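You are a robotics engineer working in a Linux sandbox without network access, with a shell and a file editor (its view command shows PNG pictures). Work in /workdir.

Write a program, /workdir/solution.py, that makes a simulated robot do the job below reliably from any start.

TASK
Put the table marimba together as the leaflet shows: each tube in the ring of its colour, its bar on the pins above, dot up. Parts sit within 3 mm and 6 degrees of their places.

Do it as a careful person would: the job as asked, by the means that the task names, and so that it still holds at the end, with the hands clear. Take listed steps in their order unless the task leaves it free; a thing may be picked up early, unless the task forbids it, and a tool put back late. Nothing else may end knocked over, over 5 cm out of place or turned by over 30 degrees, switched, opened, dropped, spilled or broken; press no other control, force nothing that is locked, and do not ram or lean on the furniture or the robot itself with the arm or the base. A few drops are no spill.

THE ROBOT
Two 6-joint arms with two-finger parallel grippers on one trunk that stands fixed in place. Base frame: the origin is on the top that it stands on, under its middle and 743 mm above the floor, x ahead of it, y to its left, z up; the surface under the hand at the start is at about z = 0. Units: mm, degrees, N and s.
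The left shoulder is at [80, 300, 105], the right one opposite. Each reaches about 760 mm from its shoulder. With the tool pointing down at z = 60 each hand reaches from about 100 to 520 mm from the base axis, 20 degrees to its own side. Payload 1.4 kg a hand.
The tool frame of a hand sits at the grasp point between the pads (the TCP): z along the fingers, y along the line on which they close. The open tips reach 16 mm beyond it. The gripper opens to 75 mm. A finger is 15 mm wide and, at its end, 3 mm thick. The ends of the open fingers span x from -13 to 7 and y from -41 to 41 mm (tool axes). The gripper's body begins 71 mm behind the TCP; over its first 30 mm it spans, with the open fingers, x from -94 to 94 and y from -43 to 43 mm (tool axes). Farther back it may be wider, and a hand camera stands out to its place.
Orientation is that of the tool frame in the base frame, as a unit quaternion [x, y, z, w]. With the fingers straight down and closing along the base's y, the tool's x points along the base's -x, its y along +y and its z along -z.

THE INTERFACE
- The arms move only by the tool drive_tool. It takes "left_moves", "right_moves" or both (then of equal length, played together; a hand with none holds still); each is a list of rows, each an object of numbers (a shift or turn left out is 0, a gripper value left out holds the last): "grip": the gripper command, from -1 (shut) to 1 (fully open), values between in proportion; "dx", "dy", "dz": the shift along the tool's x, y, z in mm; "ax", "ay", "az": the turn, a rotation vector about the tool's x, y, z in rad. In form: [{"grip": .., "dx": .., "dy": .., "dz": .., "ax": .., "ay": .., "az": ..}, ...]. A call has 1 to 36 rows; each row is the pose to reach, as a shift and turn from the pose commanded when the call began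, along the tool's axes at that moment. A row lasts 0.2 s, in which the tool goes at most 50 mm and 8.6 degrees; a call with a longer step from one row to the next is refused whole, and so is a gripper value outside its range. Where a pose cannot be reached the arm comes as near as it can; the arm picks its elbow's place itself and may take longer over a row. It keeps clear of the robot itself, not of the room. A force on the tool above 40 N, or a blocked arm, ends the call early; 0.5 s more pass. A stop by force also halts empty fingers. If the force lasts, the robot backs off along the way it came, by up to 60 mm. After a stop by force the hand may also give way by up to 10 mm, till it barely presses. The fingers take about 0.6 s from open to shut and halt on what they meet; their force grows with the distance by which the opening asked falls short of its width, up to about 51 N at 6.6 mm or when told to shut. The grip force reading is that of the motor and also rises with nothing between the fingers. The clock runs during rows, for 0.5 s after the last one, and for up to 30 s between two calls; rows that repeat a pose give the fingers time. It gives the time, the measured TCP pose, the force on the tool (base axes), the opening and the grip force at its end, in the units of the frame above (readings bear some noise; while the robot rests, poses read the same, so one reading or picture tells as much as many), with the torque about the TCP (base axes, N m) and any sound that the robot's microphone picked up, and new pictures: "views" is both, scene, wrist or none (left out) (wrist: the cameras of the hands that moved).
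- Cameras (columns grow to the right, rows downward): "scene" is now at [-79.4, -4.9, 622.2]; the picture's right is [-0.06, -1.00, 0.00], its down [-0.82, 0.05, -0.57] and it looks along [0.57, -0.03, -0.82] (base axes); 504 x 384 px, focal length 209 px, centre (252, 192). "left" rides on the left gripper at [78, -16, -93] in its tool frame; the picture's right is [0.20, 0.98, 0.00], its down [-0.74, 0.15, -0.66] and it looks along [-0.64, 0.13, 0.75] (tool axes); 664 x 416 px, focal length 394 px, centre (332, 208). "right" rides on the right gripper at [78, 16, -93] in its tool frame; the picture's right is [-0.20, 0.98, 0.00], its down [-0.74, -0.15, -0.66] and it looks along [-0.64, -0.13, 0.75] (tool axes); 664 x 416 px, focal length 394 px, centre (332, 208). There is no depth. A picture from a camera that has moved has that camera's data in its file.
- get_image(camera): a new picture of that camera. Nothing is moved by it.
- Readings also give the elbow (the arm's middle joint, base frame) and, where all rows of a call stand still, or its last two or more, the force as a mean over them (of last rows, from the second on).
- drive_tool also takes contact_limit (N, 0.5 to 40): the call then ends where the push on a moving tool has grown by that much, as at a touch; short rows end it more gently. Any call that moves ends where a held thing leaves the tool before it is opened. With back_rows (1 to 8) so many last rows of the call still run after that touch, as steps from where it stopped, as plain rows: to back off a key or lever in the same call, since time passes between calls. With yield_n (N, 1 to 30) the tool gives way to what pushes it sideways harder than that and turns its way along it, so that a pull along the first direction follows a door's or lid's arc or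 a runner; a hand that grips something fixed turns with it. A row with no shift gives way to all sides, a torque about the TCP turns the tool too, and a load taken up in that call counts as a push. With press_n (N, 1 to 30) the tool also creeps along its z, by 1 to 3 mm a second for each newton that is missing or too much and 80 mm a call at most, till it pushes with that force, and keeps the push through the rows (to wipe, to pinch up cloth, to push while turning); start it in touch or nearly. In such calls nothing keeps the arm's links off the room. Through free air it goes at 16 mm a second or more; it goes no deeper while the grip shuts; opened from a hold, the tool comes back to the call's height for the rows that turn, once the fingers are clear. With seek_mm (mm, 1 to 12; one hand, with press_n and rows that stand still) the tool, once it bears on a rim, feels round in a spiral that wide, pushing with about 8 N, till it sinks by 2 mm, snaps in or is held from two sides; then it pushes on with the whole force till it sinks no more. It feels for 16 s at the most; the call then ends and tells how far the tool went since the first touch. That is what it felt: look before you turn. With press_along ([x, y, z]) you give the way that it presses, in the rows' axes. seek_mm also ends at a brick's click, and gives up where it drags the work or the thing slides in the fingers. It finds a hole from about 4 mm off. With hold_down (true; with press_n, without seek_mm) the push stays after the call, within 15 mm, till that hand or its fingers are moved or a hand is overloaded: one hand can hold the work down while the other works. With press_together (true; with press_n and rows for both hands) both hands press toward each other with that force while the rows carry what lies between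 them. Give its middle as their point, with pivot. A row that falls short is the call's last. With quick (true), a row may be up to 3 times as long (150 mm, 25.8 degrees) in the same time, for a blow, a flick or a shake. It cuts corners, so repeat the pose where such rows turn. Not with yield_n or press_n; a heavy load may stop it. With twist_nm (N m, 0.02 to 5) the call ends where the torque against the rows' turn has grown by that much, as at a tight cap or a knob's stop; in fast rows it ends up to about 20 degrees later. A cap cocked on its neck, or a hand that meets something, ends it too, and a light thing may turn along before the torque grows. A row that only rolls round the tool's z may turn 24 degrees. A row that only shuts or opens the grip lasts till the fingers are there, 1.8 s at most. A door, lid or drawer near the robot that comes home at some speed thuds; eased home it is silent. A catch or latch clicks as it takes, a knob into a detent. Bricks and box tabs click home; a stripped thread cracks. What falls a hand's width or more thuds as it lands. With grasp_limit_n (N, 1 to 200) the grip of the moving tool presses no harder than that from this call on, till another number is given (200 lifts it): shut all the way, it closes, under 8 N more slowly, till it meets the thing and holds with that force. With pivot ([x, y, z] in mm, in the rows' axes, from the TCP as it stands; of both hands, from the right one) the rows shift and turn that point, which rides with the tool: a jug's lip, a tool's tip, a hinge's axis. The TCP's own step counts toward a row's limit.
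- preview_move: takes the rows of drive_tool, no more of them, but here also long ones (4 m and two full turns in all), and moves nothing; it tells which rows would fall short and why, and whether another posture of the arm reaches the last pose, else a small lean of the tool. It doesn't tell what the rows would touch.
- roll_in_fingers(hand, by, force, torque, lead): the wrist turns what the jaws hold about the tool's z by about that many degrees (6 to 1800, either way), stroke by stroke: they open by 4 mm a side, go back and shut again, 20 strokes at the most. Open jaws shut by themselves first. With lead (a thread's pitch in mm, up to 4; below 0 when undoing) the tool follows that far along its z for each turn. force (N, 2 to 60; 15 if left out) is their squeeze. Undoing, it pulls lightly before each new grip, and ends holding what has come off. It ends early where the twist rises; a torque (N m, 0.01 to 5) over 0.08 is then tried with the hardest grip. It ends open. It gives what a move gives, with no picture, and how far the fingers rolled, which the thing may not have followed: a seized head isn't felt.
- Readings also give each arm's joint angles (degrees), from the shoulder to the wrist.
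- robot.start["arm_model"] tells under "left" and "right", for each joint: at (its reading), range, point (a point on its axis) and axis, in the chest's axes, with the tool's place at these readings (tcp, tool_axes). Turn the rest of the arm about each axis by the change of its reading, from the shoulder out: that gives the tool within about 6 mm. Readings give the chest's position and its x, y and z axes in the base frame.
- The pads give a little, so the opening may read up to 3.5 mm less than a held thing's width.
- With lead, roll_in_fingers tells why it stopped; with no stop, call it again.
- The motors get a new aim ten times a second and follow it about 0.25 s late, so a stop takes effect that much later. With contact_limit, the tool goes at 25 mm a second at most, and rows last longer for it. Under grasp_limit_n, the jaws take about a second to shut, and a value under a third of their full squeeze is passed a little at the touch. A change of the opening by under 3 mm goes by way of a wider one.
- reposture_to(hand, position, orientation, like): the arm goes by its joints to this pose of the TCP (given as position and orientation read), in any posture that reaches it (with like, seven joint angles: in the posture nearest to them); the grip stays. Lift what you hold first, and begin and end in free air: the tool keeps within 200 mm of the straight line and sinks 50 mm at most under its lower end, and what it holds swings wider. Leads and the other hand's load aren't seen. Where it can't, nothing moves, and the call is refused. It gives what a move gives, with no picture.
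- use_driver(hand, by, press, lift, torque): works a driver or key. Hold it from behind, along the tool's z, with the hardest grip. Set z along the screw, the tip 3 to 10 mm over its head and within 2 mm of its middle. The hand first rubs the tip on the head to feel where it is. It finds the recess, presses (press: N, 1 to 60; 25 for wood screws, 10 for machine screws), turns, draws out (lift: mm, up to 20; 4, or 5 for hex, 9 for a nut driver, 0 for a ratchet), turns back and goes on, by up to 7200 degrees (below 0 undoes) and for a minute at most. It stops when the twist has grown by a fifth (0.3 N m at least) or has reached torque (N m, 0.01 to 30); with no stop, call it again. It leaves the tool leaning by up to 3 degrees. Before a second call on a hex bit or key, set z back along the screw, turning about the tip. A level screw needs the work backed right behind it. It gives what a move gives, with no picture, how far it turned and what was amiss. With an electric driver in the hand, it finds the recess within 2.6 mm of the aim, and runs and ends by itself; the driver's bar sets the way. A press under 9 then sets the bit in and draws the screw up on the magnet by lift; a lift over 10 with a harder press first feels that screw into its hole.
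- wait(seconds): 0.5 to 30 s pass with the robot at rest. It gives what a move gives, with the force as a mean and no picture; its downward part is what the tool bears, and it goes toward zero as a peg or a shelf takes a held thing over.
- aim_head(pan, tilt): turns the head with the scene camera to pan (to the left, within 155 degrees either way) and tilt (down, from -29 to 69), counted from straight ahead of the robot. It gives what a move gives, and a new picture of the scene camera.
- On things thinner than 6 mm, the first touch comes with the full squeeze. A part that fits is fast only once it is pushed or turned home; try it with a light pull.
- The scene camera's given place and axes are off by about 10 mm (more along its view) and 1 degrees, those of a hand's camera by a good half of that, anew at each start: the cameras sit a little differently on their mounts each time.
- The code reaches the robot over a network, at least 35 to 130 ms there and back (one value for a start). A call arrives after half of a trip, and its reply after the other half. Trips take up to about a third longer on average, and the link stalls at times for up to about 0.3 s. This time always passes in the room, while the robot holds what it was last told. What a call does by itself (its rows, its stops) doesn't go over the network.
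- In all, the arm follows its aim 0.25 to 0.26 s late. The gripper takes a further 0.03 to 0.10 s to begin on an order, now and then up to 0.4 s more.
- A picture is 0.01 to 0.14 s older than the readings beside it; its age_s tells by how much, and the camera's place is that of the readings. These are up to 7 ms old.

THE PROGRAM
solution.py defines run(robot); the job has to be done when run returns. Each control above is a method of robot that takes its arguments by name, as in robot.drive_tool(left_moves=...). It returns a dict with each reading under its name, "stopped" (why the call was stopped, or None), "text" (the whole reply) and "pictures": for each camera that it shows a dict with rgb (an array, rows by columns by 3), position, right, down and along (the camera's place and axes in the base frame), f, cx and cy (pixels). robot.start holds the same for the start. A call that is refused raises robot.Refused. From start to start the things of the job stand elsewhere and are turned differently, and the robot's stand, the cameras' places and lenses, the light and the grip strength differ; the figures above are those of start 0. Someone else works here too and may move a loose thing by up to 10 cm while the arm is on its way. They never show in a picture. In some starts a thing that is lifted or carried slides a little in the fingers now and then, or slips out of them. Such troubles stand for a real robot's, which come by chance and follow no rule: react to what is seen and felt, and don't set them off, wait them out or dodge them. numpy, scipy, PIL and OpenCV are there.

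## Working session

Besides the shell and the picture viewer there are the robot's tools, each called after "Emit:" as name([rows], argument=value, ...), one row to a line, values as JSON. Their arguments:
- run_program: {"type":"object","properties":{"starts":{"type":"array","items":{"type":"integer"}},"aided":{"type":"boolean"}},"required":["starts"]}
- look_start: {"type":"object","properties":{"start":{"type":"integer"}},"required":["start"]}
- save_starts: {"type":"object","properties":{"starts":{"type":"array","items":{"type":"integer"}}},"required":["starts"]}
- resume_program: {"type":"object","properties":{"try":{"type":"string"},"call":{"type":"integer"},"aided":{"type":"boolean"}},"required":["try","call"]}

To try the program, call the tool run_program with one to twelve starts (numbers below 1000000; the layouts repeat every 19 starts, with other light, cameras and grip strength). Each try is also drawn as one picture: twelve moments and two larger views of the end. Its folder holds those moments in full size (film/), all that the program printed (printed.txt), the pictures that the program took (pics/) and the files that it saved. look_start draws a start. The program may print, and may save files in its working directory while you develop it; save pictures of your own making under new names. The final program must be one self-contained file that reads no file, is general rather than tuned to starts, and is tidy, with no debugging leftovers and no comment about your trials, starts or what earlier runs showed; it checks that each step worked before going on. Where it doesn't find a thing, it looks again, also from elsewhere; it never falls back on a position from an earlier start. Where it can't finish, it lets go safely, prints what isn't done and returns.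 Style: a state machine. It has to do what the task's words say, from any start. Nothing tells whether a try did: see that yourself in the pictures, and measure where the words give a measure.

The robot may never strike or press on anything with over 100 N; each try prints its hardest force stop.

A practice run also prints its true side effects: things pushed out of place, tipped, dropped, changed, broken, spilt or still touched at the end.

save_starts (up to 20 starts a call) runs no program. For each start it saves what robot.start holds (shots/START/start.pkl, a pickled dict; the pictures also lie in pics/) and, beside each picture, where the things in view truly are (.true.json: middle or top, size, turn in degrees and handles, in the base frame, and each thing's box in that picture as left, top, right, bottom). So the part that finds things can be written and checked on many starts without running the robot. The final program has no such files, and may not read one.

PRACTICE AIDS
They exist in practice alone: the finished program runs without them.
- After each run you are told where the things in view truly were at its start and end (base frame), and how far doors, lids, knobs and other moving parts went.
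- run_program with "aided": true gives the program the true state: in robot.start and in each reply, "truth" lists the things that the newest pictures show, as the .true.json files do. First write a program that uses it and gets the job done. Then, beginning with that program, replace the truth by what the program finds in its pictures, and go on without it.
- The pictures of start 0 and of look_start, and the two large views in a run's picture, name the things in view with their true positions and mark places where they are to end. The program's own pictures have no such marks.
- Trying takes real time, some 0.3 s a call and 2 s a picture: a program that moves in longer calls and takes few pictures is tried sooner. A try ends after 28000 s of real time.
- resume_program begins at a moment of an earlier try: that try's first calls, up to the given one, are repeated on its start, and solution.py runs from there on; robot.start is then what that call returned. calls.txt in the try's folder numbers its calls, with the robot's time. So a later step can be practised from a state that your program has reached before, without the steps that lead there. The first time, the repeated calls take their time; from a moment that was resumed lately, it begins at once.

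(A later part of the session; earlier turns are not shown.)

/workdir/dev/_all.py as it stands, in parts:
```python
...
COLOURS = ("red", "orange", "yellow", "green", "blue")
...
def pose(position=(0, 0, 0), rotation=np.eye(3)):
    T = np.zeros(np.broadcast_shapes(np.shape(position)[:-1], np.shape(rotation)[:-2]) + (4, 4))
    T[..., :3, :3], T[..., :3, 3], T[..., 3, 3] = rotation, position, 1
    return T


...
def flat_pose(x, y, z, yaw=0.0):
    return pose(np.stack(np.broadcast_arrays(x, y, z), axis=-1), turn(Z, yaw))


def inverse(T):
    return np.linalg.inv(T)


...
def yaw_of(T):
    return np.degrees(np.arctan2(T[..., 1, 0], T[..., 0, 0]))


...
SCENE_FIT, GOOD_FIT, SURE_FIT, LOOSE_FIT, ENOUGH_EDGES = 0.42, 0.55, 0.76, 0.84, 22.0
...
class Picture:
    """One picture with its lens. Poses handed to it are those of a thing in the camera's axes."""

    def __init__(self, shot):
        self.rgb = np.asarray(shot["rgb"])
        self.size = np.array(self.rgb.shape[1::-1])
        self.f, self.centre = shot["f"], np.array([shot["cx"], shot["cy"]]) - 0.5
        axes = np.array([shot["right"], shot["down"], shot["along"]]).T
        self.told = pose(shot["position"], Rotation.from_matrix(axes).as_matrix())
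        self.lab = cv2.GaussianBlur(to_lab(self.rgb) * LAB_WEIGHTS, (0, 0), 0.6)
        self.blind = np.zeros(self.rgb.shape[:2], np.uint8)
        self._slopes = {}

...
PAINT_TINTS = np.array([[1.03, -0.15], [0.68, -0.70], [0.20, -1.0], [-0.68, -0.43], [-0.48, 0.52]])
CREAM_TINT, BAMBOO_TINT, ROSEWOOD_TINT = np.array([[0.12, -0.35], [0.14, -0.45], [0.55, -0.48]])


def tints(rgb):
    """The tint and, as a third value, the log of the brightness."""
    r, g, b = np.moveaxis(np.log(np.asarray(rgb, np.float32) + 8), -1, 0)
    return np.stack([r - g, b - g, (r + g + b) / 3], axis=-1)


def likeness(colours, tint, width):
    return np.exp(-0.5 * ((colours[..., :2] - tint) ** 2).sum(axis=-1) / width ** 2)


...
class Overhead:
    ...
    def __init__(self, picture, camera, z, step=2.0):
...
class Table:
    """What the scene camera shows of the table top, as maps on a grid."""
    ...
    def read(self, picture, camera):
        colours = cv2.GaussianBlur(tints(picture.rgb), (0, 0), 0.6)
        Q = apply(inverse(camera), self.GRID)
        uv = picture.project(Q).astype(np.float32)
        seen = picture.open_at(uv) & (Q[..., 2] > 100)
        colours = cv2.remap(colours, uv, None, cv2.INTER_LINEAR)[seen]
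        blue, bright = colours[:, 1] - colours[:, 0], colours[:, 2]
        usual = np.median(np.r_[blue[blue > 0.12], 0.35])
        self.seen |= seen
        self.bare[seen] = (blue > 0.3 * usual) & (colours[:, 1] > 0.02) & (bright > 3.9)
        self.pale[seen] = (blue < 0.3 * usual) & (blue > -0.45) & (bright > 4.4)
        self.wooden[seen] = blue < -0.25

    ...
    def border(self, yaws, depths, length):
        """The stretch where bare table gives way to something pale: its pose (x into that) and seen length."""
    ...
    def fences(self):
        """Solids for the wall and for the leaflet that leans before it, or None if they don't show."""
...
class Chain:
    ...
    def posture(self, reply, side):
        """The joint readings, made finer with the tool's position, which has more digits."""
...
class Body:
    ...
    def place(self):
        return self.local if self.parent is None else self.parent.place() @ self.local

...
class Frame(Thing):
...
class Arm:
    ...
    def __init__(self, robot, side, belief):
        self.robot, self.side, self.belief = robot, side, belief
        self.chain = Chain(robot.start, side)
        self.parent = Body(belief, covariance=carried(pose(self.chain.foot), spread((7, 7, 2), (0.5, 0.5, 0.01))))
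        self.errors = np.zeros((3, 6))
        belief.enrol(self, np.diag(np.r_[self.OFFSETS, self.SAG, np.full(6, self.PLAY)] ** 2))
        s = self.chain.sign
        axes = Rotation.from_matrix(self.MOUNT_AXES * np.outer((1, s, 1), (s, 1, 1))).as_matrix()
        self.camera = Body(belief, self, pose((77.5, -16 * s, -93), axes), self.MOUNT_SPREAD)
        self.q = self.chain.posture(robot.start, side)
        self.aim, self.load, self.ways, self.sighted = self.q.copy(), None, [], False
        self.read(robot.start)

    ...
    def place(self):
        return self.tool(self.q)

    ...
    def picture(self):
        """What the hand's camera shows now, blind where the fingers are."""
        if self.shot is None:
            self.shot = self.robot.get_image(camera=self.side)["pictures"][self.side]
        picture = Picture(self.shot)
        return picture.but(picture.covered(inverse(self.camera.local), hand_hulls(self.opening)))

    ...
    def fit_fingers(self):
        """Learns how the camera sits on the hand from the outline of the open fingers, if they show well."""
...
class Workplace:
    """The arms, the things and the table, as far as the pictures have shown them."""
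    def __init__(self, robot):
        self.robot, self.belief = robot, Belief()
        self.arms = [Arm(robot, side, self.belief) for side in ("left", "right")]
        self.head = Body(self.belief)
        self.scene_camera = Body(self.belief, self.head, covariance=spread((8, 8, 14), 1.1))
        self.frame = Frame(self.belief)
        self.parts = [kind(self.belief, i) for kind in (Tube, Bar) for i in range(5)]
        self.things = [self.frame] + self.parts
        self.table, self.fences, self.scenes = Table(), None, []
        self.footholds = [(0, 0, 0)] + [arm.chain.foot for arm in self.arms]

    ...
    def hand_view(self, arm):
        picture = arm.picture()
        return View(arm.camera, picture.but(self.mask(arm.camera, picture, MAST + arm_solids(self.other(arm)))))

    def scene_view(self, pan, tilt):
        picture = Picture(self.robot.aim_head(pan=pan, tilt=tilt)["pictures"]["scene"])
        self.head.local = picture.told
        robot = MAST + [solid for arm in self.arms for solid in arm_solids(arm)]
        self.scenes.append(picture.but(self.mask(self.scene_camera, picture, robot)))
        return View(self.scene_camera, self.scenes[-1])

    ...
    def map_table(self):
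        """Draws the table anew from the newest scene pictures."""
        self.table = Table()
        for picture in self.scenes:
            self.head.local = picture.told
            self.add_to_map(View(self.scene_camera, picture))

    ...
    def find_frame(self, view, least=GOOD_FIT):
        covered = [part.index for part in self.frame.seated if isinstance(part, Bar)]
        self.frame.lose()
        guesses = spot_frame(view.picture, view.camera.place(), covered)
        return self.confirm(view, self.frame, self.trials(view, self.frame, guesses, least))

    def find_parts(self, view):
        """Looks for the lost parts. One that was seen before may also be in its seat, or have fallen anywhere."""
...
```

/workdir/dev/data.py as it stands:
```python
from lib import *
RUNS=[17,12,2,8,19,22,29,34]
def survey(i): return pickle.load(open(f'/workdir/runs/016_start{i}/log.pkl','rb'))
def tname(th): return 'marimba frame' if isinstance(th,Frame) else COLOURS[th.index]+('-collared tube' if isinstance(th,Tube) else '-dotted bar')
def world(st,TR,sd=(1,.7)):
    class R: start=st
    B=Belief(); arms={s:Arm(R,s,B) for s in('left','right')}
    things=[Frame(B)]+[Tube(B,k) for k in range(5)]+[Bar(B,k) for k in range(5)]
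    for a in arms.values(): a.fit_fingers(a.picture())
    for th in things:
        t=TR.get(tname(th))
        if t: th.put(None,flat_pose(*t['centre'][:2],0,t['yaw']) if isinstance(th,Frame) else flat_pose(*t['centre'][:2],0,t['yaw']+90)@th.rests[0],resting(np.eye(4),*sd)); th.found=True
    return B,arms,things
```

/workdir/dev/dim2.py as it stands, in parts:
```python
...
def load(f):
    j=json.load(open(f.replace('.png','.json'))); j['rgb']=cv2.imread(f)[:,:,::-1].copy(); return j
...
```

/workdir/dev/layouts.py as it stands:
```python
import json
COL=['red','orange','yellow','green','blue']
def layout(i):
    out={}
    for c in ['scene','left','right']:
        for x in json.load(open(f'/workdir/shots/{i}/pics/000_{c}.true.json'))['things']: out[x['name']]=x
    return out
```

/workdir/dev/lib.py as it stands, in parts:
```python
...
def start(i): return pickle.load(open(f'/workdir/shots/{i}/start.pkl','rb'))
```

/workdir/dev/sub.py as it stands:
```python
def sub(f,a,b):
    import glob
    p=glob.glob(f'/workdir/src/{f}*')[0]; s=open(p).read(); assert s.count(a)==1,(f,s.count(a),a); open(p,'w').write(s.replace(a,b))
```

```bash
cd /workdir/dev; cat > ed.py <<'E'
from sub import sub
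sub('20','''    def __init__(self, shot):
        self.rgb = np.asarray(shot["rgb"])
''','''    def __init__(self, shot, gains=np.ones(3)):
        self.rgb = np.clip((np.asarray(shot["rgb"]) + 8.0) * gains - 8, 0, 263 * gains.min() - 8).astype(np.float32)
''')
sub('35','''def likeness(''','''def white_balance(shot, table_tint):
    """The gains for red, green and blue that give the table, the bluest large thing in a picture, its usual tint."""
    colours = tints(cv2.blur(np.asarray(shot["rgb"]), (5, 5))).reshape(-1, 3)
    blueness = colours[:, 1] - colours[:, 0]
    red, blue = table_tint - np.median(colours[blueness >= np.percentile(blueness, 75), :2], axis=0)
    return np.exp(np.array([red, 0, blue]) - (red + blue) / 3)


def likeness(''')
sub('35','''CREAM_TINT, BAMBOO_TINT, ROSEWOOD_TINT = np.array([[0.12, -0.35], [0.14, -0.45], [0.55, -0.48]])
''','''CREAM_TINT, BAMBOO_TINT, ROSEWOOD_TINT = np.array([[0.12, -0.35], [0.14, -0.45], [0.55, -0.48]])
NEAR_TABLE_TINT, FAR_TABLE_TINT = np.array([[-0.25, 0.28], [-0.19, 0.22]])
''')
sub('50','picture = Picture(self.shot)','picture = Picture(self.shot, self.gains)')
sub('50','''        self.q = self.chain.posture(robot.start, side)
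''','''        self.gains = white_balance(robot.start["pictures"][side], NEAR_TABLE_TINT)
        self.q = self.chain.posture(robot.start, side)
''')
sub('60','["pictures"]["scene"])','["pictures"]["scene"], self.gains)')
sub('60','''        self.frame = Frame(self.belief)
''','''        self.gains = white_balance(robot.start["pictures"]["scene"], FAR_TABLE_TINT)
        self.frame = Frame(self.belief)
''')
sub('60','Table(), None, []','Table(), [], []')
sub('37','''        usual = np.median(np.r_[blue[blue > 0.12], 0.35])
''','')
sub('37','(blue > 0.3 * usual)','(blue > 0.14)')
sub('37','(blue < 0.3 * usual)','(blue < 0.14)')
E
python ed.py; grep -n "\.rgb" ../src/*.py; cat tb2.py | head -40; cat t1.py | head -30
```

```text
../src/20_fit.py:68:        self.rgb = np.clip((np.asarray(shot["rgb"]) + 8.0) * gains - 8, 0, 263 * gains.min() - 8).astype(np.float32)
../src/20_fit.py:69:        self.size = np.array(self.rgb.shape[1::-1])
../src/20_fit.py:73:        self.lab = cv2.GaussianBlur(to_lab(self.rgb) * LAB_WEIGHTS, (0, 0), 0.6)
../src/20_fit.py:74:        self.blind = np.zeros(self.rgb.shape[:2], np.uint8)
../src/35_detect.py:44:    votes = paints(tints(picture.rgb[v, u])).sum(axis=0)
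../src/35_detect.py:63:        self.colours = cv2.remap(tints(picture.rgb), uv[crop], None, cv2.INTER_LINEAR)
../src/35_detect.py:130:    colours, rng = tints(cv2.GaussianBlur(picture.rgb, (0, 0), 1.0)), np.random.default_rng(0)
../src/35_detect.py:217:    colours = tints(cv2.GaussianBlur(picture.rgb, (0, 0), 1.0))
../src/37_table.py:13:        colours = cv2.GaussianBlur(tints(picture.rgb), (0, 0), 0.6)
from data import *
from layouts import layout
def leaf(i):
    for k in range(i%19,59,19):
        if 'leaflet' in layout(k): return layout(k)['leaflet']
def rd(tb,shot,arms):
    pic=Picture(shot); pic=pic.but(pic.covered(inverse(pic.told),[corners(s) for a in arms for s in arm_solids(a)],0)); tb.read(pic,pic.told); return pic
def rep(i,tb):
    t=time.time(); f=tb.fences(); L=leaf(i)
    if f is None: return f'{i}:None'
    W=f[0].pose@pose((-255,0,0)); P=f[1].pose@pose((-61,0,-145)); s=f'{i}: w{-inverse(W)[0,3]:.0f}/{yaw_of(W):.0f}'
    if L: d=inverse(flat_pose(*L['centre'][:2],0,L['yaw']+90))@P; s+=f' l{d[0,3]:.0f},{d[1,3]:.0f},{yaw_of(d):.0f},{f[1].half[1]:.0f}'
    return s
out=[]
for i in range(38):
    B,arms,_=world(start(i),{}) if 0 else (0,{s:Arm(type('R',(),dict(start=start(i))),s,Belief()) for s in('left','right')},0); tb=Table(); rd(tb,start(i)['pictures']['scene'],arms.values()); out.append(rep(i,tb))
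print(' | '.join(out)); out=[]; ims=[]
for i in RUNS:
    st,LOG=survey(i); arms=[Arm(type('R',(),dict(start=st)),s,Belief()) for s in('left','right')]; tb=Table()
    for a,q in zip(arms,LOG[3]['q']): a.q=q
    pic=rd(tb,LOG[3]['shot'],arms); out.append(rep(i,tb))
    t=time.time(); T=next(spot_frame(pic,pic.told,()),None); Tc=inverse(pic.told)@T; f=pic.find(frame_edges,Tc,carried(Tc,standing(6,3))+spread(8,.7)); fr=LOG[3]['truth']['marimba frame']; d=inverse(flat_pose(*fr['centre'][:2],0,fr['yaw']))@T
    print(i,d[:2,3],round(yaw_of(d)),round(f.quality,2),round(f.support),round(time.time()-t,1))
    im=np.dstack([tb.bare*200+tb.pale*200,tb.pale*200+tb.seen*50,tb.wooden*150+tb.pale*100]).clip(0,255).astype('u1')[::-1,::-1]; ims.append(cv2.resize(im,None,fx=2,fy=2,interpolation=0))
print(' | '.join(out)); sheet(ims,4)
from d4 import *
D=list(drops('02[38]*')); ims=[]
for n,k in ((23,0),(23,2),(35,1)):
    d=D[n]; v=d['views'][k]; w,view,part=scene(d,v); camera=view.camera.place(); table=view.picture.but(w.mask(*view,w.solids()))
    o=Overhead(table,camera,12,3.0); wood=np.clip((o.colours[...,0]-o.colours[...,1])/0.3,-0.5,0.5)*o.seen
    print(camera[:3,3],o.cell(np.array(d['truth']['centre'])),wood.shape)
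    ims.append(cv2.resize(cv2.cvtColor(((wood+.5)*255).astype(np.uint8),cv2.COLOR_GRAY2BGR),None,fx=2,fy=2))
sheet(ims,3)
```

```bash
cd /workdir/dev; cat > ed.py <<'E'
from sub import sub
sub('20','263 * gains.min() - 8).astype(np.float32)','263 * gains.min() - 8).round().astype(np.uint8)')
E
python ed.py; cat > c5.py <<'E'
from lib import *
S=sorted(int(d) for d in os.listdir('/workdir/shots'))[int(sys.argv[1])::2]
def truth(i,cam):
    d=json.load(open(f'/workdir/shots/{i}/pics/000_{cam}.true.json')); d=d if isinstance(d,list) else d.get('things',d.get('truth')); return {t['name']:t for t in d}
LEAF={}
for i in range(59):
    for c in ('scene','left'):
        t=truth(i,c)
        if 'leaflet' in t: LEAF[i%19]=t['leaflet']
nf=nfound=0; LE=[]
for i in S:
    st=start(i); R=type('R',(),dict(start=st,aim_head=staticmethod(lambda **k:st))); w=Workplace(R); notes=[]
    for a in w.arms:
        a.fit_fingers()
        if not a.sighted: notes.append(a.side+' UNSIGHTED')
    view=w.scene_view(0,0); tr=truth(i,'scene'); w.find_frame(view,SCENE_FIT)
    if not w.frame.found: notes.append('no frame'+('' if 'marimba frame' in tr else ' (unseen)'))
    elif 'marimba frame' in tr:
        e=np.linalg.norm(w.frame.place()[:2,3]-tr['marimba frame']['centre'][:2])
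        if e>40: notes.append(f'frame err {e:.0f}')
    w.map_table(); f=w.table.fences(); L=LEAF.get(i%19)
    if f is None: notes.append('no fences' + (' wall ok' if w.table.border(np.arange(-90, 91, 3.0), np.arange(300, 1050, 10.), 1400)[1]>=300 else ''))
    elif L:
        P=f[1].pose@pose((-61,0,-145)); d=inverse(flat_pose(*L['centre'][:2],0,L['yaw']+90))@P; LE.append([d[0,3],d[1,3],yaw_of(d),f[1].half[1]-210-abs(d[1,3])])
        if abs(d[0,3]+45)>45 or LE[-1][3]<-15: notes.append(f'leaf {np.round(LE[-1])}')
    for a in w.arms:
        for p in w.parts: p.found=False
        w.find_parts(w.hand_view(a)); tr={**truth(i,'scene'),**truth(i,a.side)}
        for p in w.parts:
            n=COLOURS[p.index]+('-collared tube' if isinstance(p,Tube) else '-dotted bar')
            if p.found:
                nfound+=1
                if n not in tr or np.linalg.norm(p.place()[:2,3]-tr[n]['centre'][:2])>50: notes.append('WRONG '+p.name)
    if notes: print(i,f'({i%19})',*notes,end=' | ',flush=True)
print('\nfound',nfound,np.percentile(LE,[0,5,50,95,100],axis=0).T)
E
python c5.py 0 > /tmp/a0 2>&1 & python c5.py 1 > /tmp/a1 2>&1; wait; cat /tmp/a0 /tmp/a1
```

```text
0 (0) leaf [ -219. -1147.     5. -1022.] | 2 (2) leaf [ -280. -1246.    -6. -1101.] | 4 (4) leaf [-97.  15.  -2.   5.] | 6 (6) no fences wall ok | 12 (12) no fences wall ok | 14 (14) no fences | 16 (16) no fences | 18 (18) leaf [-110. -203.   -5. -173.] | 20 (1) no fences wall ok | 22 (3) no fences wall ok | 24 (5) leaf [-118.   11.   -3.    9.] | 26 (7) leaf [-92.  12.  -4.   8.] | 28 (9) no fences wall ok | 30 (11) no fences wall ok | 32 (13) leaf [   92. -1297.     5. -1177.] | 34 (15) leaf [-92.  -4.   3.  16.] | 38 (0) no fences | 40 (2) no fences wall ok | 42 (4) leaf [-98. -15.  -2.   5.] | 50 (12) no fences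 wall ok | 52 (14) no fences | 54 (16) no fences | 56 (18) leaf [-102. -108.   -5.   27.] | 58 (1) no fences wall ok | 71 (14) no fences | 73 (16) leaf [ -477. -1166.     4. -1046.] | 77 (1) no fences wall ok | 79 (3) leaf [-153.  467.  111. -442.] | 81 (5) leaf [-115.   27.   -1.   -2.] | 83 (7) leaf [-103.    3.   -4.   17.] | 85 (9) no fences wall ok | 87 (11) no fences wall ok | 89 (13) leaf [  -50. -1169.     5. -1029.] | 91 (15) leaf [-92.   6.   3.  14.] | 97 (2) leaf [ -276. -1216.    -6. -1031.] | 99 (4) leaf [-103.   30.    2.  -10.] | 101 (6) no fences wall ok | 107 (12) no fences wall ok | 109 (14) no fences | 111 (16) leaf [ -487. -1167.     4. -1047.] | 115 (1) no fences wall ok | 117 (3) no fences wall ok | 119 (5) no fences wall ok | 123 (9) no fences wall ok | 125 (11) no fences wall ok | 127 (13) leaf [-98. -88.  -3.  67.] | 129 (15) leaf [-104.   -4.    1.   16.] | 137 (4) leaf [-102.   10.    2.   10.] | 139 (6) leaf [-90. -73.  -4.  72.] | 145 (12) no fences wall ok | 147 (14) no fences | 149 (16) leaf [ -467. -1165.     4. -1045.] | 151 (18) leaf [ -290. -1168.    -4. -1033.] | 153 (1) no fences wall ok | 155 (3) leaf [-96. -16.   1.   4.] | 157 (5) no fences wall ok | 161 (9) no fences wall ok | 163 (11) no fences wall ok | 165 (13) leaf [  -37. -1198.     5. -1088.] | 167 (15) no fences | 171 (0) no fences | 173 (2) leaf [ -294. -1219.    -8. -1034.] | 175 (4) leaf [-98.  -5.  -2.  15.] | 177 (6) no fences wall ok | 183 (12) no fences wall ok | 185 (14) no fences | 187 (16) no fences | 189 (18) leaf [ -98. -230.   -1. -215.] | 
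found 133 [[ -487.07  -468.62   -98.06   -48.17    91.65]
 [-1297.29 -1223.05   -58.05    27.69   467.32]
 [  -16.      -6.3     -1.5      5.     111.  ]
 [-1177.29 -1090.02     6.33    56.41    72.12]]
1 (1) no fences wall ok | 3 (3) leaf [-158.  508.  111. -483.] | 5 (5) no fences wall ok | 7 (7) leaf [ -376. -1234.    -8. -1159.] | 9 (9) no fences wall ok | 11 (11) no fences wall ok | 13 (13) leaf [  -43. -1254.     5. -1189.] | 15 (15) leaf [-114.   15.    1.    5.] | 19 (0) no fences | 21 (2) no fences wall ok | 25 (6) no fences wall ok | 31 (12) no fences wall ok | 33 (14) no fences | 35 (16) leaf [ -490. -1262.     4. -1237.] | 39 (1) no fences wall ok | 43 (5) no fences wall ok | 45 (7) leaf [-93.   2.  -4.  18.] | 47 (9) no fences wall ok | 49 (11) no fences wall ok | 53 (15) no fences | 72 (15) no fences | 76 (0) no fences | 78 (2) no fences wall ok | 80 (4) leaf [-113.    5.    6.   15.] | 82 (6) leaf [-97. -60.   0.  65.] | 88 (12) no fences wall ok | 90 (14) no fences | 92 (16) no fences | 94 (18) leaf [-91. -99.  -5.  36.] | 96 (1) no fences wall ok | 98 (3) no fences wall ok | 100 (5) leaf [-103.   13.    0.    7.] | 102 (7) leaf [-92.  12.  -4.   8.] | 104 (9) no fences wall ok | 106 (11) no fences wall ok | 110 (15) no fences | 114 (0) no fences | 116 (2) leaf [ -138. -1431.    -6. -1306.] | 118 (4) leaf [-92.  20.   2.  -0.] | 120 (6) no fences wall ok | 126 (12) no fences wall ok | 128 (14) no fences | 130 (16) no fences | 132 (18) leaf [-102. -108.   -5.   27.] | 134 (1) no fences wall ok | 136 (3) leaf [-165.  527.  111. -502.] | 138 (5) leaf [-95.  22.  -1.  -2.] | 142 (9) no fences wall ok | 144 (11) no fences wall ok | 148 (15) no fences | 152 (0) no fences | 154 (2) no fences wall ok | 156 (4) leaf [-92.  20.   2.  -0.] | 158 (6) no fences wall ok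 | 164 (12) no fences wall ok | 166 (14) no fences | 168 (16) leaf [ -490. -1262.     4. -1237.] | 170 (18) leaf [-101. -103.   -5.   27.] | 172 (1) no fences wall ok | 174 (3) leaf [-161.  518.  111. -493.] | 176 (5) leaf [-118.   16.   -3.    9.] | 178 (7) leaf [-93.   2.  -4.  18.] | 180 (9) no fences wall ok | 182 (11) no fences wall ok | 184 (13) leaf [-115. -102.    3.   63.] | 186 (15) leaf [-96.  -4.  -3.  16.] | 
found 136 [[ -490.42  -421.95   -94.76   -75.53   -42.65]
 [-1431.32 -1262.01   -14.99   511.98   526.92]
 [   -8.      -5.4     -1.     111.     111.  ]
 [-1306.32 -1237.01     8.92    77.09    81.89]]
```

```bash
cd /workdir; ls; wc -l src/*.py; cat src/37_table.py
```

```text
__pycache__
dev
pics
runs
shots
solution.py
src
start0
view
   180 src/10_geometry.py
   231 src/20_fit.py
   146 src/30_models.py
   229 src/35_detect.py
    75 src/37_table.py
    74 src/40_chain.py
    66 src/45_belief.py
   266 src/47_things.py
   181 src/50_arm.py
   112 src/55_plan.py
   192 src/60_workplace.py
   299 src/65_planner.py
   412 src/70_job.py
  2463 total


class Table:
    """What the scene camera shows of the table top, as maps on a grid."""

    STEP = 10.0
    GRID = np.stack(np.meshgrid(np.arange(-300, 1050, STEP), np.arange(-1000, 1000, STEP), 0, indexing="ij"), -1)[:, :, 0]

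    def __init__(self):
        self.seen, self.bare, self.pale, self.wooden = np.zeros((4,) + self.GRID.shape[:2], bool)

    def read(self, picture, camera):
        colours = cv2.GaussianBlur(tints(picture.rgb), (0, 0), 0.6)
        Q = apply(inverse(camera), self.GRID)
        uv = picture.project(Q).astype(np.float32)
        seen = picture.open_at(uv) & (Q[..., 2] > 100)
        colours = cv2.remap(colours, uv, None, cv2.INTER_LINEAR)[seen]
        blue, bright = colours[:, 1] - colours[:, 0], colours[:, 2]
        self.seen |= seen
        self.bare[seen] = (blue > 0.14) & (colours[:, 1] > 0.02) & (bright > 3.9)
        self.pale[seen] = (blue < 0.14) & (blue > -0.45) & (bright > 4.4)
        self.wooden[seen] = blue < -0.25

    def at(self, values, points):
        index = np.round((points[..., :2] - self.GRID[0, 0, :2]) / self.STEP).astype(int)
        index = np.clip(index, 0, np.array(values.shape) - 1)
        return values[index[..., 0], index[..., 1]]

    def room(self, blocked):
        """Each cell's distance from the nearest blocked patch; single cells don't count."""
        patches = cv2.morphologyEx(blocked.astype(np.uint8), cv2.MORPH_OPEN, np.ones((2, 2), np.uint8))
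        return cv2.distanceTransform(1 - patches, cv2.DIST_L2, 5) * self.STEP

    def within(self, points):
        """The cells inside the convex hull of the points."""
        index = np.round((points[:, 1::-1] - self.GRID[0, 0, 1::-1]) / self.STEP).astype(np.int32)
        return cv2.fillConvexPoly(np.zeros(self.seen.shape, np.uint8), cv2.convexHull(index), 1) > 0

    def top(self, footholds):
        """The cells that count as table top: all between the footholds, and the bare patches that reach in there."""
        inner = self.within(footholds)
        _, patches = cv2.connectedComponents((self.room(~self.bare) > 25).astype(np.uint8))
        own = np.isin(patches, patches[inner & (patches > 0)])
        foreign = self.room(self.room(self.bare | ~self.seen) > 45) < 75
        return self.within(np.r_[self.GRID[own], footholds]) & ~foreign | inner

    def border(self, yaws, depths, length):
        """The stretch where bare table gives way to something pale: its pose (x into that) and seen length."""
        across, best = np.arange(-1100, 1101, self.STEP), (None, 0.0)
        grid = np.stack(np.meshgrid(depths, across, 0, indexing="ij"), -1)[:, :, 0]
        for yaw in yaws:
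            bare, pale = ([self.at(values, apply(turned(Z, yaw), grid + side * d * X)) for d in (7, 25)]
                          for values, side in ((self.bare, -1), (self.pale, 1)))
            behind = self.at(self.bare, apply(turned(Z, yaw), grid + 25 * X))
            step = (0.5 * (bare[0] & pale[0]) + 0.5 * (bare[1] & pale[1]) - behind).astype(np.float32)
            sums = cv2.blur(step, (int(length / self.STEP), 1), borderType=cv2.BORDER_CONSTANT) * length
            i = np.unravel_index(sums.argmax(), sums.shape)
            if sums[i] > best[1]:
                ties = across[sums[i[0]] > sums[i] - 12]
                best = (turned(Z, yaw) @ pose((depths[i[0]], ties.mean(), 0)), sums[i], np.ptp(ties))
        return best

    def fences(self):
        """Solids for the wall and for the leaflet that leans before it, or None if they don't show."""
        wall, length, *_ = self.border(np.arange(-90, 91, 3.0), np.arange(300, 1050, self.STEP), 1400)
        if length < 300:
            return None
        depth = -inverse(wall)[0, 3]
        leaflet, length, *doubt = self.border(yaw_of(wall) + np.arange(-20, 21, 2.0),
                                              np.arange(depth - 400, depth - 180, self.STEP), LEAFLET_WIDTH)
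        if length < 80:
            return None
        half = (LEAFLET_WIDTH + doubt[0]) / 2 + 10
        return (moved(wall, [box((-10, -3000, 0), (500, 3000, 1500))])
                + moved(leaflet @ turned(Y, 20), [box((-8, -half, -10), (130, half, 300))]))
```

```bash
cd /workdir; cat src/70_job.py
```

```text
# ---------------------------------------------------------------- the job

class Job:
    """The state machine. Each state is a method that returns the next one."""

    FINGERTIPS = np.array([[0, 25, 15], [0, -25, 15]], float)
    NUDGES = np.array([(0, 0, 0), (0, 0, 0), (1, 0, 0), (-1, 0, 0), (0, 1, 0), (0, -1, 0),
                       (1, 1, 0), (-1, -1, 0), (1, -1, 0), (-1, 1, 0)]) * 2.0
    MOST_STEPS, MOST_TROUBLES = 400, 20

    def __init__(self, robot):
        self.robot, self.work = robot, Workplace(robot)
        self.planner = Planner(self.work)
        self.errand, self.drag, self.calibrated, self.unchecked = NO_ERRAND, NO_DRAG, False, 1.0

    def run(self):
        state, troubles = self.wake, 0
        for _ in range(self.MOST_STEPS):
            try:
                state = state()
            except (Trouble, self.robot.Refused) as trouble:
                print(f"{state.__name__}: {trouble}")
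                state, troubles = self.recover, troubles + 1
            if state is None:
                return
            if troubles > self.MOST_TROUBLES:
                break
        self.give_up()

    # ---- moves that the states share

    def travel(self, arm, posture, **options):
        """Takes the arm to a posture, once the other arm is out of the way."""
        self.park(self.work.other(arm))
        if not self.try_travel(arm, posture, **options):
            raise Trouble(f"the {arm.side} arm has no clear way")

    def try_travel(self, arm, posture, **options):
        """Takes the arm to a posture if there is a clear way, and tells whether there was."""
        path = self.planner.path(arm, posture) if np.isfinite(posture).all() else None
        if path is not None:
            arm.ways.append(path)
            arm.drive(path[1:], **options)
            self.check_load(arm)
        return path is not None

    def park(self, *arms):
        """Folds the arms up; one that is hemmed in first goes back the way it came."""
        for arm in arms:
            while not arm.parked() and not self.try_travel(arm, arm.PARKED):
                if not arm.ways:
                    raise Trouble(f"the {arm.side} arm has no way back")
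                arm.retrace()
            arm.ways.clear()

    def check_load(self, arm):
        if arm.load and not arm.holds():
            raise Trouble(f"the {arm.load.name} is not in the fingers")

    def look_from(self, arm, lookouts):
        """Goes to the first of the lookouts that has a clear way, and returns the view from there."""
        self.park(self.work.other(arm))
        for _, posture in lookouts[:4]:
            if self.try_travel(arm, posture, opening=None if arm.load else 75, look=True):
                return self.work.hand_view(arm)
        raise Trouble(f"the {arm.side} arm has no place to look from")

    def look_at_frame(self, arm, around=None, **options):
        """Looks at the frame, above all at the seat of one part."""
        weights = 1 + 4 * (LANDMARKS[:, 0] == (np.nan if around is None else around.seat[0, 3]))
        points = apply(self.work.frame.place(), LANDMARKS)
        view = self.look_from(arm, self.planner.lookouts(arm, points, weights, **options))
        self.watch_load(arm, view)
        self.work.scan(view)
        return view

    def watch(self, arm, thing):
        """Fits a thing in the hand's picture, and fails if it is not there."""
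        if self.work.track(self.work.hand_view(arm), thing) is False:
            thing.lose()
            raise Trouble(f"the {thing.name} is not where it was")

    def watch_load(self, arm, view):
        if arm.load and not self.work.track_load(view, arm.load):
            raise Trouble(f"the {arm.load.name} has shifted in the fingers")

    def close_in(self, arm, thing, approach, stand_off, opening):
        """Brings the open fingers around a thing, aiming anew from each picture."""
        def goal(back):
            return thing.place() @ approach @ pose(-back * Z)

        self.travel(arm, arm.solve(goal(stand_off)), opening=opening, look=True)
        for back in (stand_off, 25):
            if back < stand_off:
                arm.settle(goal(back), self.FINGERTIPS, 2.0)
            before = goal(0)
            self.watch(arm, thing)
            if miss(before, goal(0), self.FINGERTIPS) > 25:
                raise Trouble(f"the {thing.name} has been moved")
        arm.line_to(goal(0), pace=0.6, touching=True)
        if miss(arm.place(), goal(0), self.FINGERTIPS) < 6:
            arm.settle(goal(0), self.FINGERTIPS, 1.2, 3)
        if miss(arm.place(), goal(0), self.FINGERTIPS) > 3.5:
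            self.planner.snags.append(goal(0))
            raise Trouble(f"the fingers do not get around the {thing.name}")

    def back_off(self, arm, distance=60.0, **options):
        """Draws the hand back along its fingers."""
        arm.drive([raised(arm, arm.place() @ pose(-back * Z), 0 * Z, 0) for back in (7, 15)], pace=0.6, touching=True)
        arm.drive([raised(arm, arm.place() @ pose((15 - distance) * Z), 0 * Z, 0)], **options)

    def lift_clear(self, arm):
        """Lifts a load that is over the frame out of any ring, and above the pins."""
        part = arm.load
        points = apply(inverse(self.work.frame.place()) @ part.place(), part.balls[:, :3])
        lowest = points[:, 2].argmin()
        rise = PIN_Z + 12 + part.balls[lowest, 3] - points[lowest, 2]
        if rise > 0 and np.all(np.abs(points[:, :2]) < (END_OUT, END_HALF), axis=1).any():
            key = apply(part.local, part.balls[lowest, :3])
            arm.drive([raised(arm, arm.place(), key, rise * n / 6) for n in range(1, 7)], pace=0.5)

    def let_go(self, arm, parent, place, covariance, opening):
        part, arm.load = arm.load, None
        part.put(parent, place, covariance)
        arm.set_opening(opening)
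        self.back_off(arm, look=True)

    # ---- the states

    def wake(self):
        """Learns how the cameras sit on the hands, and folds the arms up out of the scene camera's view."""
        for arm in self.work.arms:
            arm.fit_fingers()
            folded = np.r_[arm.q[0], arm.PARKED[1:]]
            arm.drive([arm.q - [0, 30, 0, 0, 0, 0], folded, arm.PARKED])
        return self.survey

    def survey(self):
        """Finds the frame, the wall and the leaflet with the scene camera."""
        work = self.work
        self.park(*work.arms)
        work.scenes.clear()
        for pan, tilt in ((0, 55), (25, 45), (-25, 45), (0, 68)):
            view = work.scene_view(pan, tilt)
            if not (work.frame.found and work.track(view, work.frame, SCENE_FIT)):
                work.find_frame(view, SCENE_FIT)
            work.map_table()
            work.fences = work.table.fences() or work.fences
            if work.frame.found and work.fences:
                return self.choose if self.calibrated else self.calibrate
        raise Trouble("the frame or the wall behind the table does not show")

    def calibrate(self):
        """Learns each arm's errors from views of the frame."""
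        for arm in self.work.arms:
            for roll in ((-30, 30), (45, 110), (-110, -45)):
                self.look_at_frame(arm, roll=roll, height=190.0)
                if not arm.sighted:
                    arm.fit_fingers()
            if not arm.sighted:
                raise Trouble(f"the {arm.side} camera does not show its fingers")
        self.calibrated = True
        return self.survey

    def search(self):
        """Looks for lost parts with the hands' cameras, first where the table's map shows wood or nothing."""
        work = self.work
        points = np.r_[Table.GRID[1::3, 1::3].reshape(-1, 3) + 35 * Z, apply(work.frame.place(), LANDMARKS) + 25 * Z]
        for pan in (45, -45):
            work.scene_view(pan, 55)
        work.map_table()
        for _ in range(24):
            weights = work.prospects(points) * self.unchecked
            best = np.argsort(-weights)[:400]
            options = {arm: self.planner.lookouts(arm, points[best], weights[best]) or [(0, None)] for arm in work.arms}
            arm = max(options, key=lambda arm: options[arm][0][0] * (1 if arm.parked() else 1.6))
            view = self.look_from(arm, options[arm])
            eye = arm.camera.place()
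            seen = sharpness(eye, view.picture, points) * ~hidden(eye[:3, 3], points, work.frame.obstacles())
            self.unchecked *= 1 - 0.9 * np.clip(2 * seen, 0, 1)
            work.scan(view)
            work.add_to_map(view)
            if all(part.found for part in work.parts):
                return self.choose
        raise Trouble("not found: " + ", ".join(part.name for part in work.parts if not part.found))

    def choose(self):
        """Decides what comes next."""
        work, planner = self.work, self.planner
        fresh = work.scenes and all(arm.parked() for arm in work.arms)
        if not all(thing.found for thing in work.things):
            return self.search if fresh and work.frame.found else self.survey
        self.unchecked = 1.0
        if not work.loose():
            return self.inspect
        part, frame = work.loose()[0], work.frame.place()
        if part.parent is work.frame and part.in_seat():
            return self.verify
        out_of_reach = planner.reach_cost(frame) > 5
        self.errand = NO_ERRAND if out_of_reach else planner.direct(part)
        if self.errand.cost < 18:
            return self.fetch
        if not fresh:
            return self.survey
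        if out_of_reach:
            self.drag = planner.drag()
            if np.isinf(self.drag.cost):
                raise Trouble("the frame can't be brought within reach")
            in_the_way = planner.in_the_way(self.drag.poses)
            if not in_the_way:
                return self.drag_frame
            part = in_the_way[0]
            self.errand = planner.relay(part, self.drag.poses[-1], planner.swept(self.drag.poses))
        else:
            self.errand = cheapest([self.errand, planner.relay(part, frame, [])])
        if self.errand.cost > (2 * DEAD_END if out_of_reach else LAST_RESORT):
            self.errand = cheapest([self.errand, planner.rescue(part), planner.make_room(part)])
        if np.isinf(self.errand.cost):
            part.lose()
            raise Trouble(f"no hand can take the {part.name} to its place")
        return self.fetch

    def drag_frame(self):
        """Pulls the frame nearer by an end board."""
        frame, (_, arm, grasp, poses) = self.work.frame, self.drag
        self.look_at_frame(arm, then=arm.solve(poses[0] @ grasp @ pose(-35 * Z)))
        if miss(frame.place(), poses[0], FOOTPRINT) > 15:
            return self.choose
        self.close_in(arm, frame, grasp, 35, BOARD_OPENING)
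        arm.set_opening(0)
        if abs(arm.opening + 2 - (END_OUT - END_IN)) > 4:
            raise Trouble("the fingers have missed the end board")
        hold = inverse(frame.place()) @ arm.place()
        arm.drive(arm.solve(poses[1:] @ hold), pace=0.3, touching=True)
        frame.put(None, flat_pose(*apply(arm.place() @ inverse(hold), 0 * Z)[:2], 0, yaw_of(poses[-1])), resting(poses[-1], 12, 5))
        arm.line_to(arm.place(), touching=True)
        arm.set_opening(BOARD_OPENING)
        self.back_off(arm, 45)
        self.look_at_frame(arm, then=arm.q)
        return self.choose

    def fetch(self):
        """Takes the errand's part."""
        work, (_, part, arm, grasp, approach, opening, width, spot) = self.work, self.errand
        before = [thing.place() for thing in work.things]
        points = part.place()[:3, 3] + np.r_[[0 * Z], circle(0 * Z, 70, ANY, 8).points]
        then = arm.solve(part.place() @ approach @ pose(-STAND_OFF * Z))
        work.scan(self.look_from(arm, self.planner.lookouts(arm, points, np.r_[8, np.ones(8)], then)))
        if not all(thing.stays_at(T) for thing, T in zip(work.things, before)):
            return self.choose
        self.close_in(arm, part, approach, STAND_OFF, opening)
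        arm.set_opening(0)
        if abs(arm.opening + 1.5 - width) > 4:
            self.planner.snags.append(arm.place())
            arm.set_opening(opening)
            raise Trouble(f"the fingers have missed the {part.name}")
        part.last_seen = part.place()
        part.put(arm, inverse(grasp), carried(grasp, spread((2, 0.7, 2), (1.0, 0.7, 1.0))))
        arm.load = part
        arm.line_to(pose(30 * Z) @ arm.place(), pace=0.6)
        self.check_load(arm)
        work.scenes.clear()
        self.lift_clear(arm)
        if grasp[2, 2] > 0.3 and isinstance(part, Bar):
            return self.turn_over
        return self.seat if spot is None else self.set_down

    def turn_over(self):
        """Stands a bar that is held from its underside on its far end, and lays it down with its dot up."""
        work, arm = self.work, self.errand.arm
        part = arm.load
        work.track_load(work.hand_view(arm), part)
        arc, spot = self.planner.turning_over(arm)
        if arc is None:
            self.planner.snags.append(part.last_seen @ self.errand.grasp)
            return self.set_down
        self.travel(arm, arm.solve(pose(30 * Z) @ arc[0]))
        arm.settle(pose(12 * Z) @ arc[0], self.FINGERTIPS, 2.0)
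        arm.set_opening(0, squeeze=7)
        arm.drive(arm.solve(arc), pace=0.5, touching=True)
        self.let_go(arm, None, spot, resting(spot, 10, 7), arm.opening + 14)
        part.lose()
        return self.survey

    def set_down(self):
        """Puts the held part on the table."""
        work, arm = self.work, self.errand.arm
        part = arm.load
        work.track_load(work.hand_view(arm), part)
        place = self.planner.setting_down(arm, self.errand.spot)
        self.travel(arm, arm.solve(pose(30 * Z) @ place @ inverse(part.local)), look=True)
        work.track_load(work.hand_view(arm), part)
        keys = apply(part.local, part.keys)
        arm.settle(pose(6 * Z) @ place @ inverse(part.local), keys, 1.5)
        arm.line_to(pose(-1.5 * Z) @ place @ inverse(part.local), pace=0.3, touching=True)
        self.let_go(arm, None, place, resting(place, 3, 2), arm.opening + 14)
        self.watch(arm, part)
        return self.choose

    def seat(self):
        """Puts the held part into its seat: lines it up just above, feels it in, and lets it down."""
        work, frame, arm = self.work, self.work.frame, self.errand.arm
        part = arm.load

        def goal(height, nudge=0.0):
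            return pose(height * Z + nudge) @ frame.place() @ part.seat @ spin @ inverse(part.local)

        for attempt in range(4):
            (cost,), (spin,) = self.planner.seating(arm, part, inverse(part.local)[None], frame.place())
            if np.isinf(cost):
                return self.set_down
            above, keys = goal(part.entry + HOVER), apply(part.local, part.keys)
            rise = PIN_Z + 22 - apply(above, keys)[:, 2].min()
            self.travel(arm, raised(arm, above, keys.mean(axis=0), rise), look=True)
            view = work.hand_view(arm)
            self.watch_load(arm, view)
            seen = work.track(view, frame)
            if seen is False or seen is None and attempt == 0:
                self.look_at_frame(arm, around=part, then=arm.q, height=115.0)
            elif miss(above, goal(part.entry + HOVER), np.r_[keys, self.FINGERTIPS]) < 8:
                break
        else:
            raise Trouble(f"the seat of the {part.name} does not show")
        arm.settle(goal(part.entry + HOVER), keys, 1.5)
        for nudge in self.NUDGES:
            for n in range(4):
                view = work.hand_view(arm)
                self.watch_load(arm, view)
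                self.watch(arm, frame)
                keys = apply(part.local, part.keys)
                off = miss(arm.place(), goal(part.entry + HOVER, nudge), keys)
                arm.settle(goal(part.entry + HOVER, nudge), keys, 0.6, 5)
                if off < 3:
                    break
            arm.line_to(goal(part.entry - 9, nudge), pace=0.3, touching=True)
            if (apply(arm.place(), keys) - apply(goal(part.entry - 9), keys))[:, 2].max() < 4.5:
                break
            arm.line_to(goal(part.entry + HOVER), pace=0.5)
        else:
            raise Trouble(f"the {part.name} does not go in")
        release = part.release(inverse(part.local))
        arm.line_to(goal(release - 1, nudge), pace=0.5, touching=True)
        self.check_load(arm)
        if (apply(arm.place(), keys) - apply(goal(release), keys))[:, 2].max() > 8:
            raise Trouble(f"the {part.name} is stuck")
        self.let_go(arm, frame, part.seat @ spin, spread(1.5, 1.5), RELEASE_OPENING)
        return self.verify

    def verify(self):
        """Checks that the part sits in its seat, with more looks if the first does not show that."""
        work, part = self.work, self.work.loose()[0]
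        arm = min(work.arms, key=lambda arm: np.linalg.norm(arm.place()[:3, 3] - part.place()[:3, 3]))
        for look in range(3):
            view = self.look_at_frame(arm, around=part) if look else work.hand_view(arm)
            seen = part.found and work.track(view, work.frame) and work.track(view, part)
            if seen and part.parent is work.frame and part.in_seat():
                work.frame.seated.append(part)
                print(f"The {part.name} is in place.")
                return self.choose
        if not seen:
            part.lose()
        raise Trouble(f"the {part.name} does not sit right")

    def inspect(self):
        """Takes a last look at the bars and clears the hands away."""
        work = self.work
        view = self.look_at_frame(self.errand.arm)
        for part in work.parts[5:]:
            place = part.local
            work.frame.seated.remove(part)
            if work.track(view, part) is False or miss(part.local, place, part.keys) > 5:
                part.put(work.frame, place, spread(1.5, 1.5))
                return self.verify
            work.frame.seated.append(part)
        self.park(*work.arms)
        print("The marimba is put together.")

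    def recover(self):
        """Gets the hands free and away, so that the job can go on from a new survey."""
        work = self.work
        for arm in work.arms:
            if arm.holds():
                self.errand = self.errand._replace(spot=None)
                arm.set_opening(0)
                self.lift_clear(arm)
                return self.set_down
            if arm.load:
                arm.load.lose()
                arm.load = None
            if arm.opening < BOARD_OPENING - 3:
                arm.set_opening(BOARD_OPENING)
            if min(room_for(arm, arm.q, work.obstacles(arm), arm.opening)) < 20:
                self.back_off(arm, 45)
        return self.survey

    def give_up(self):
        """Puts down what is held, clears the hands away and tells what is left."""
        for _ in range(3):
            try:
                if self.recover() == self.set_down:
                    self.set_down()
                self.park(*self.work.arms)
                break
            except (Trouble, self.robot.Refused) as trouble:
                print(f"giving up: {trouble}")
        print("Not in place:", ", ".join(part.name for part in self.work.loose()))


def run(robot):
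    Job(robot).run()
```

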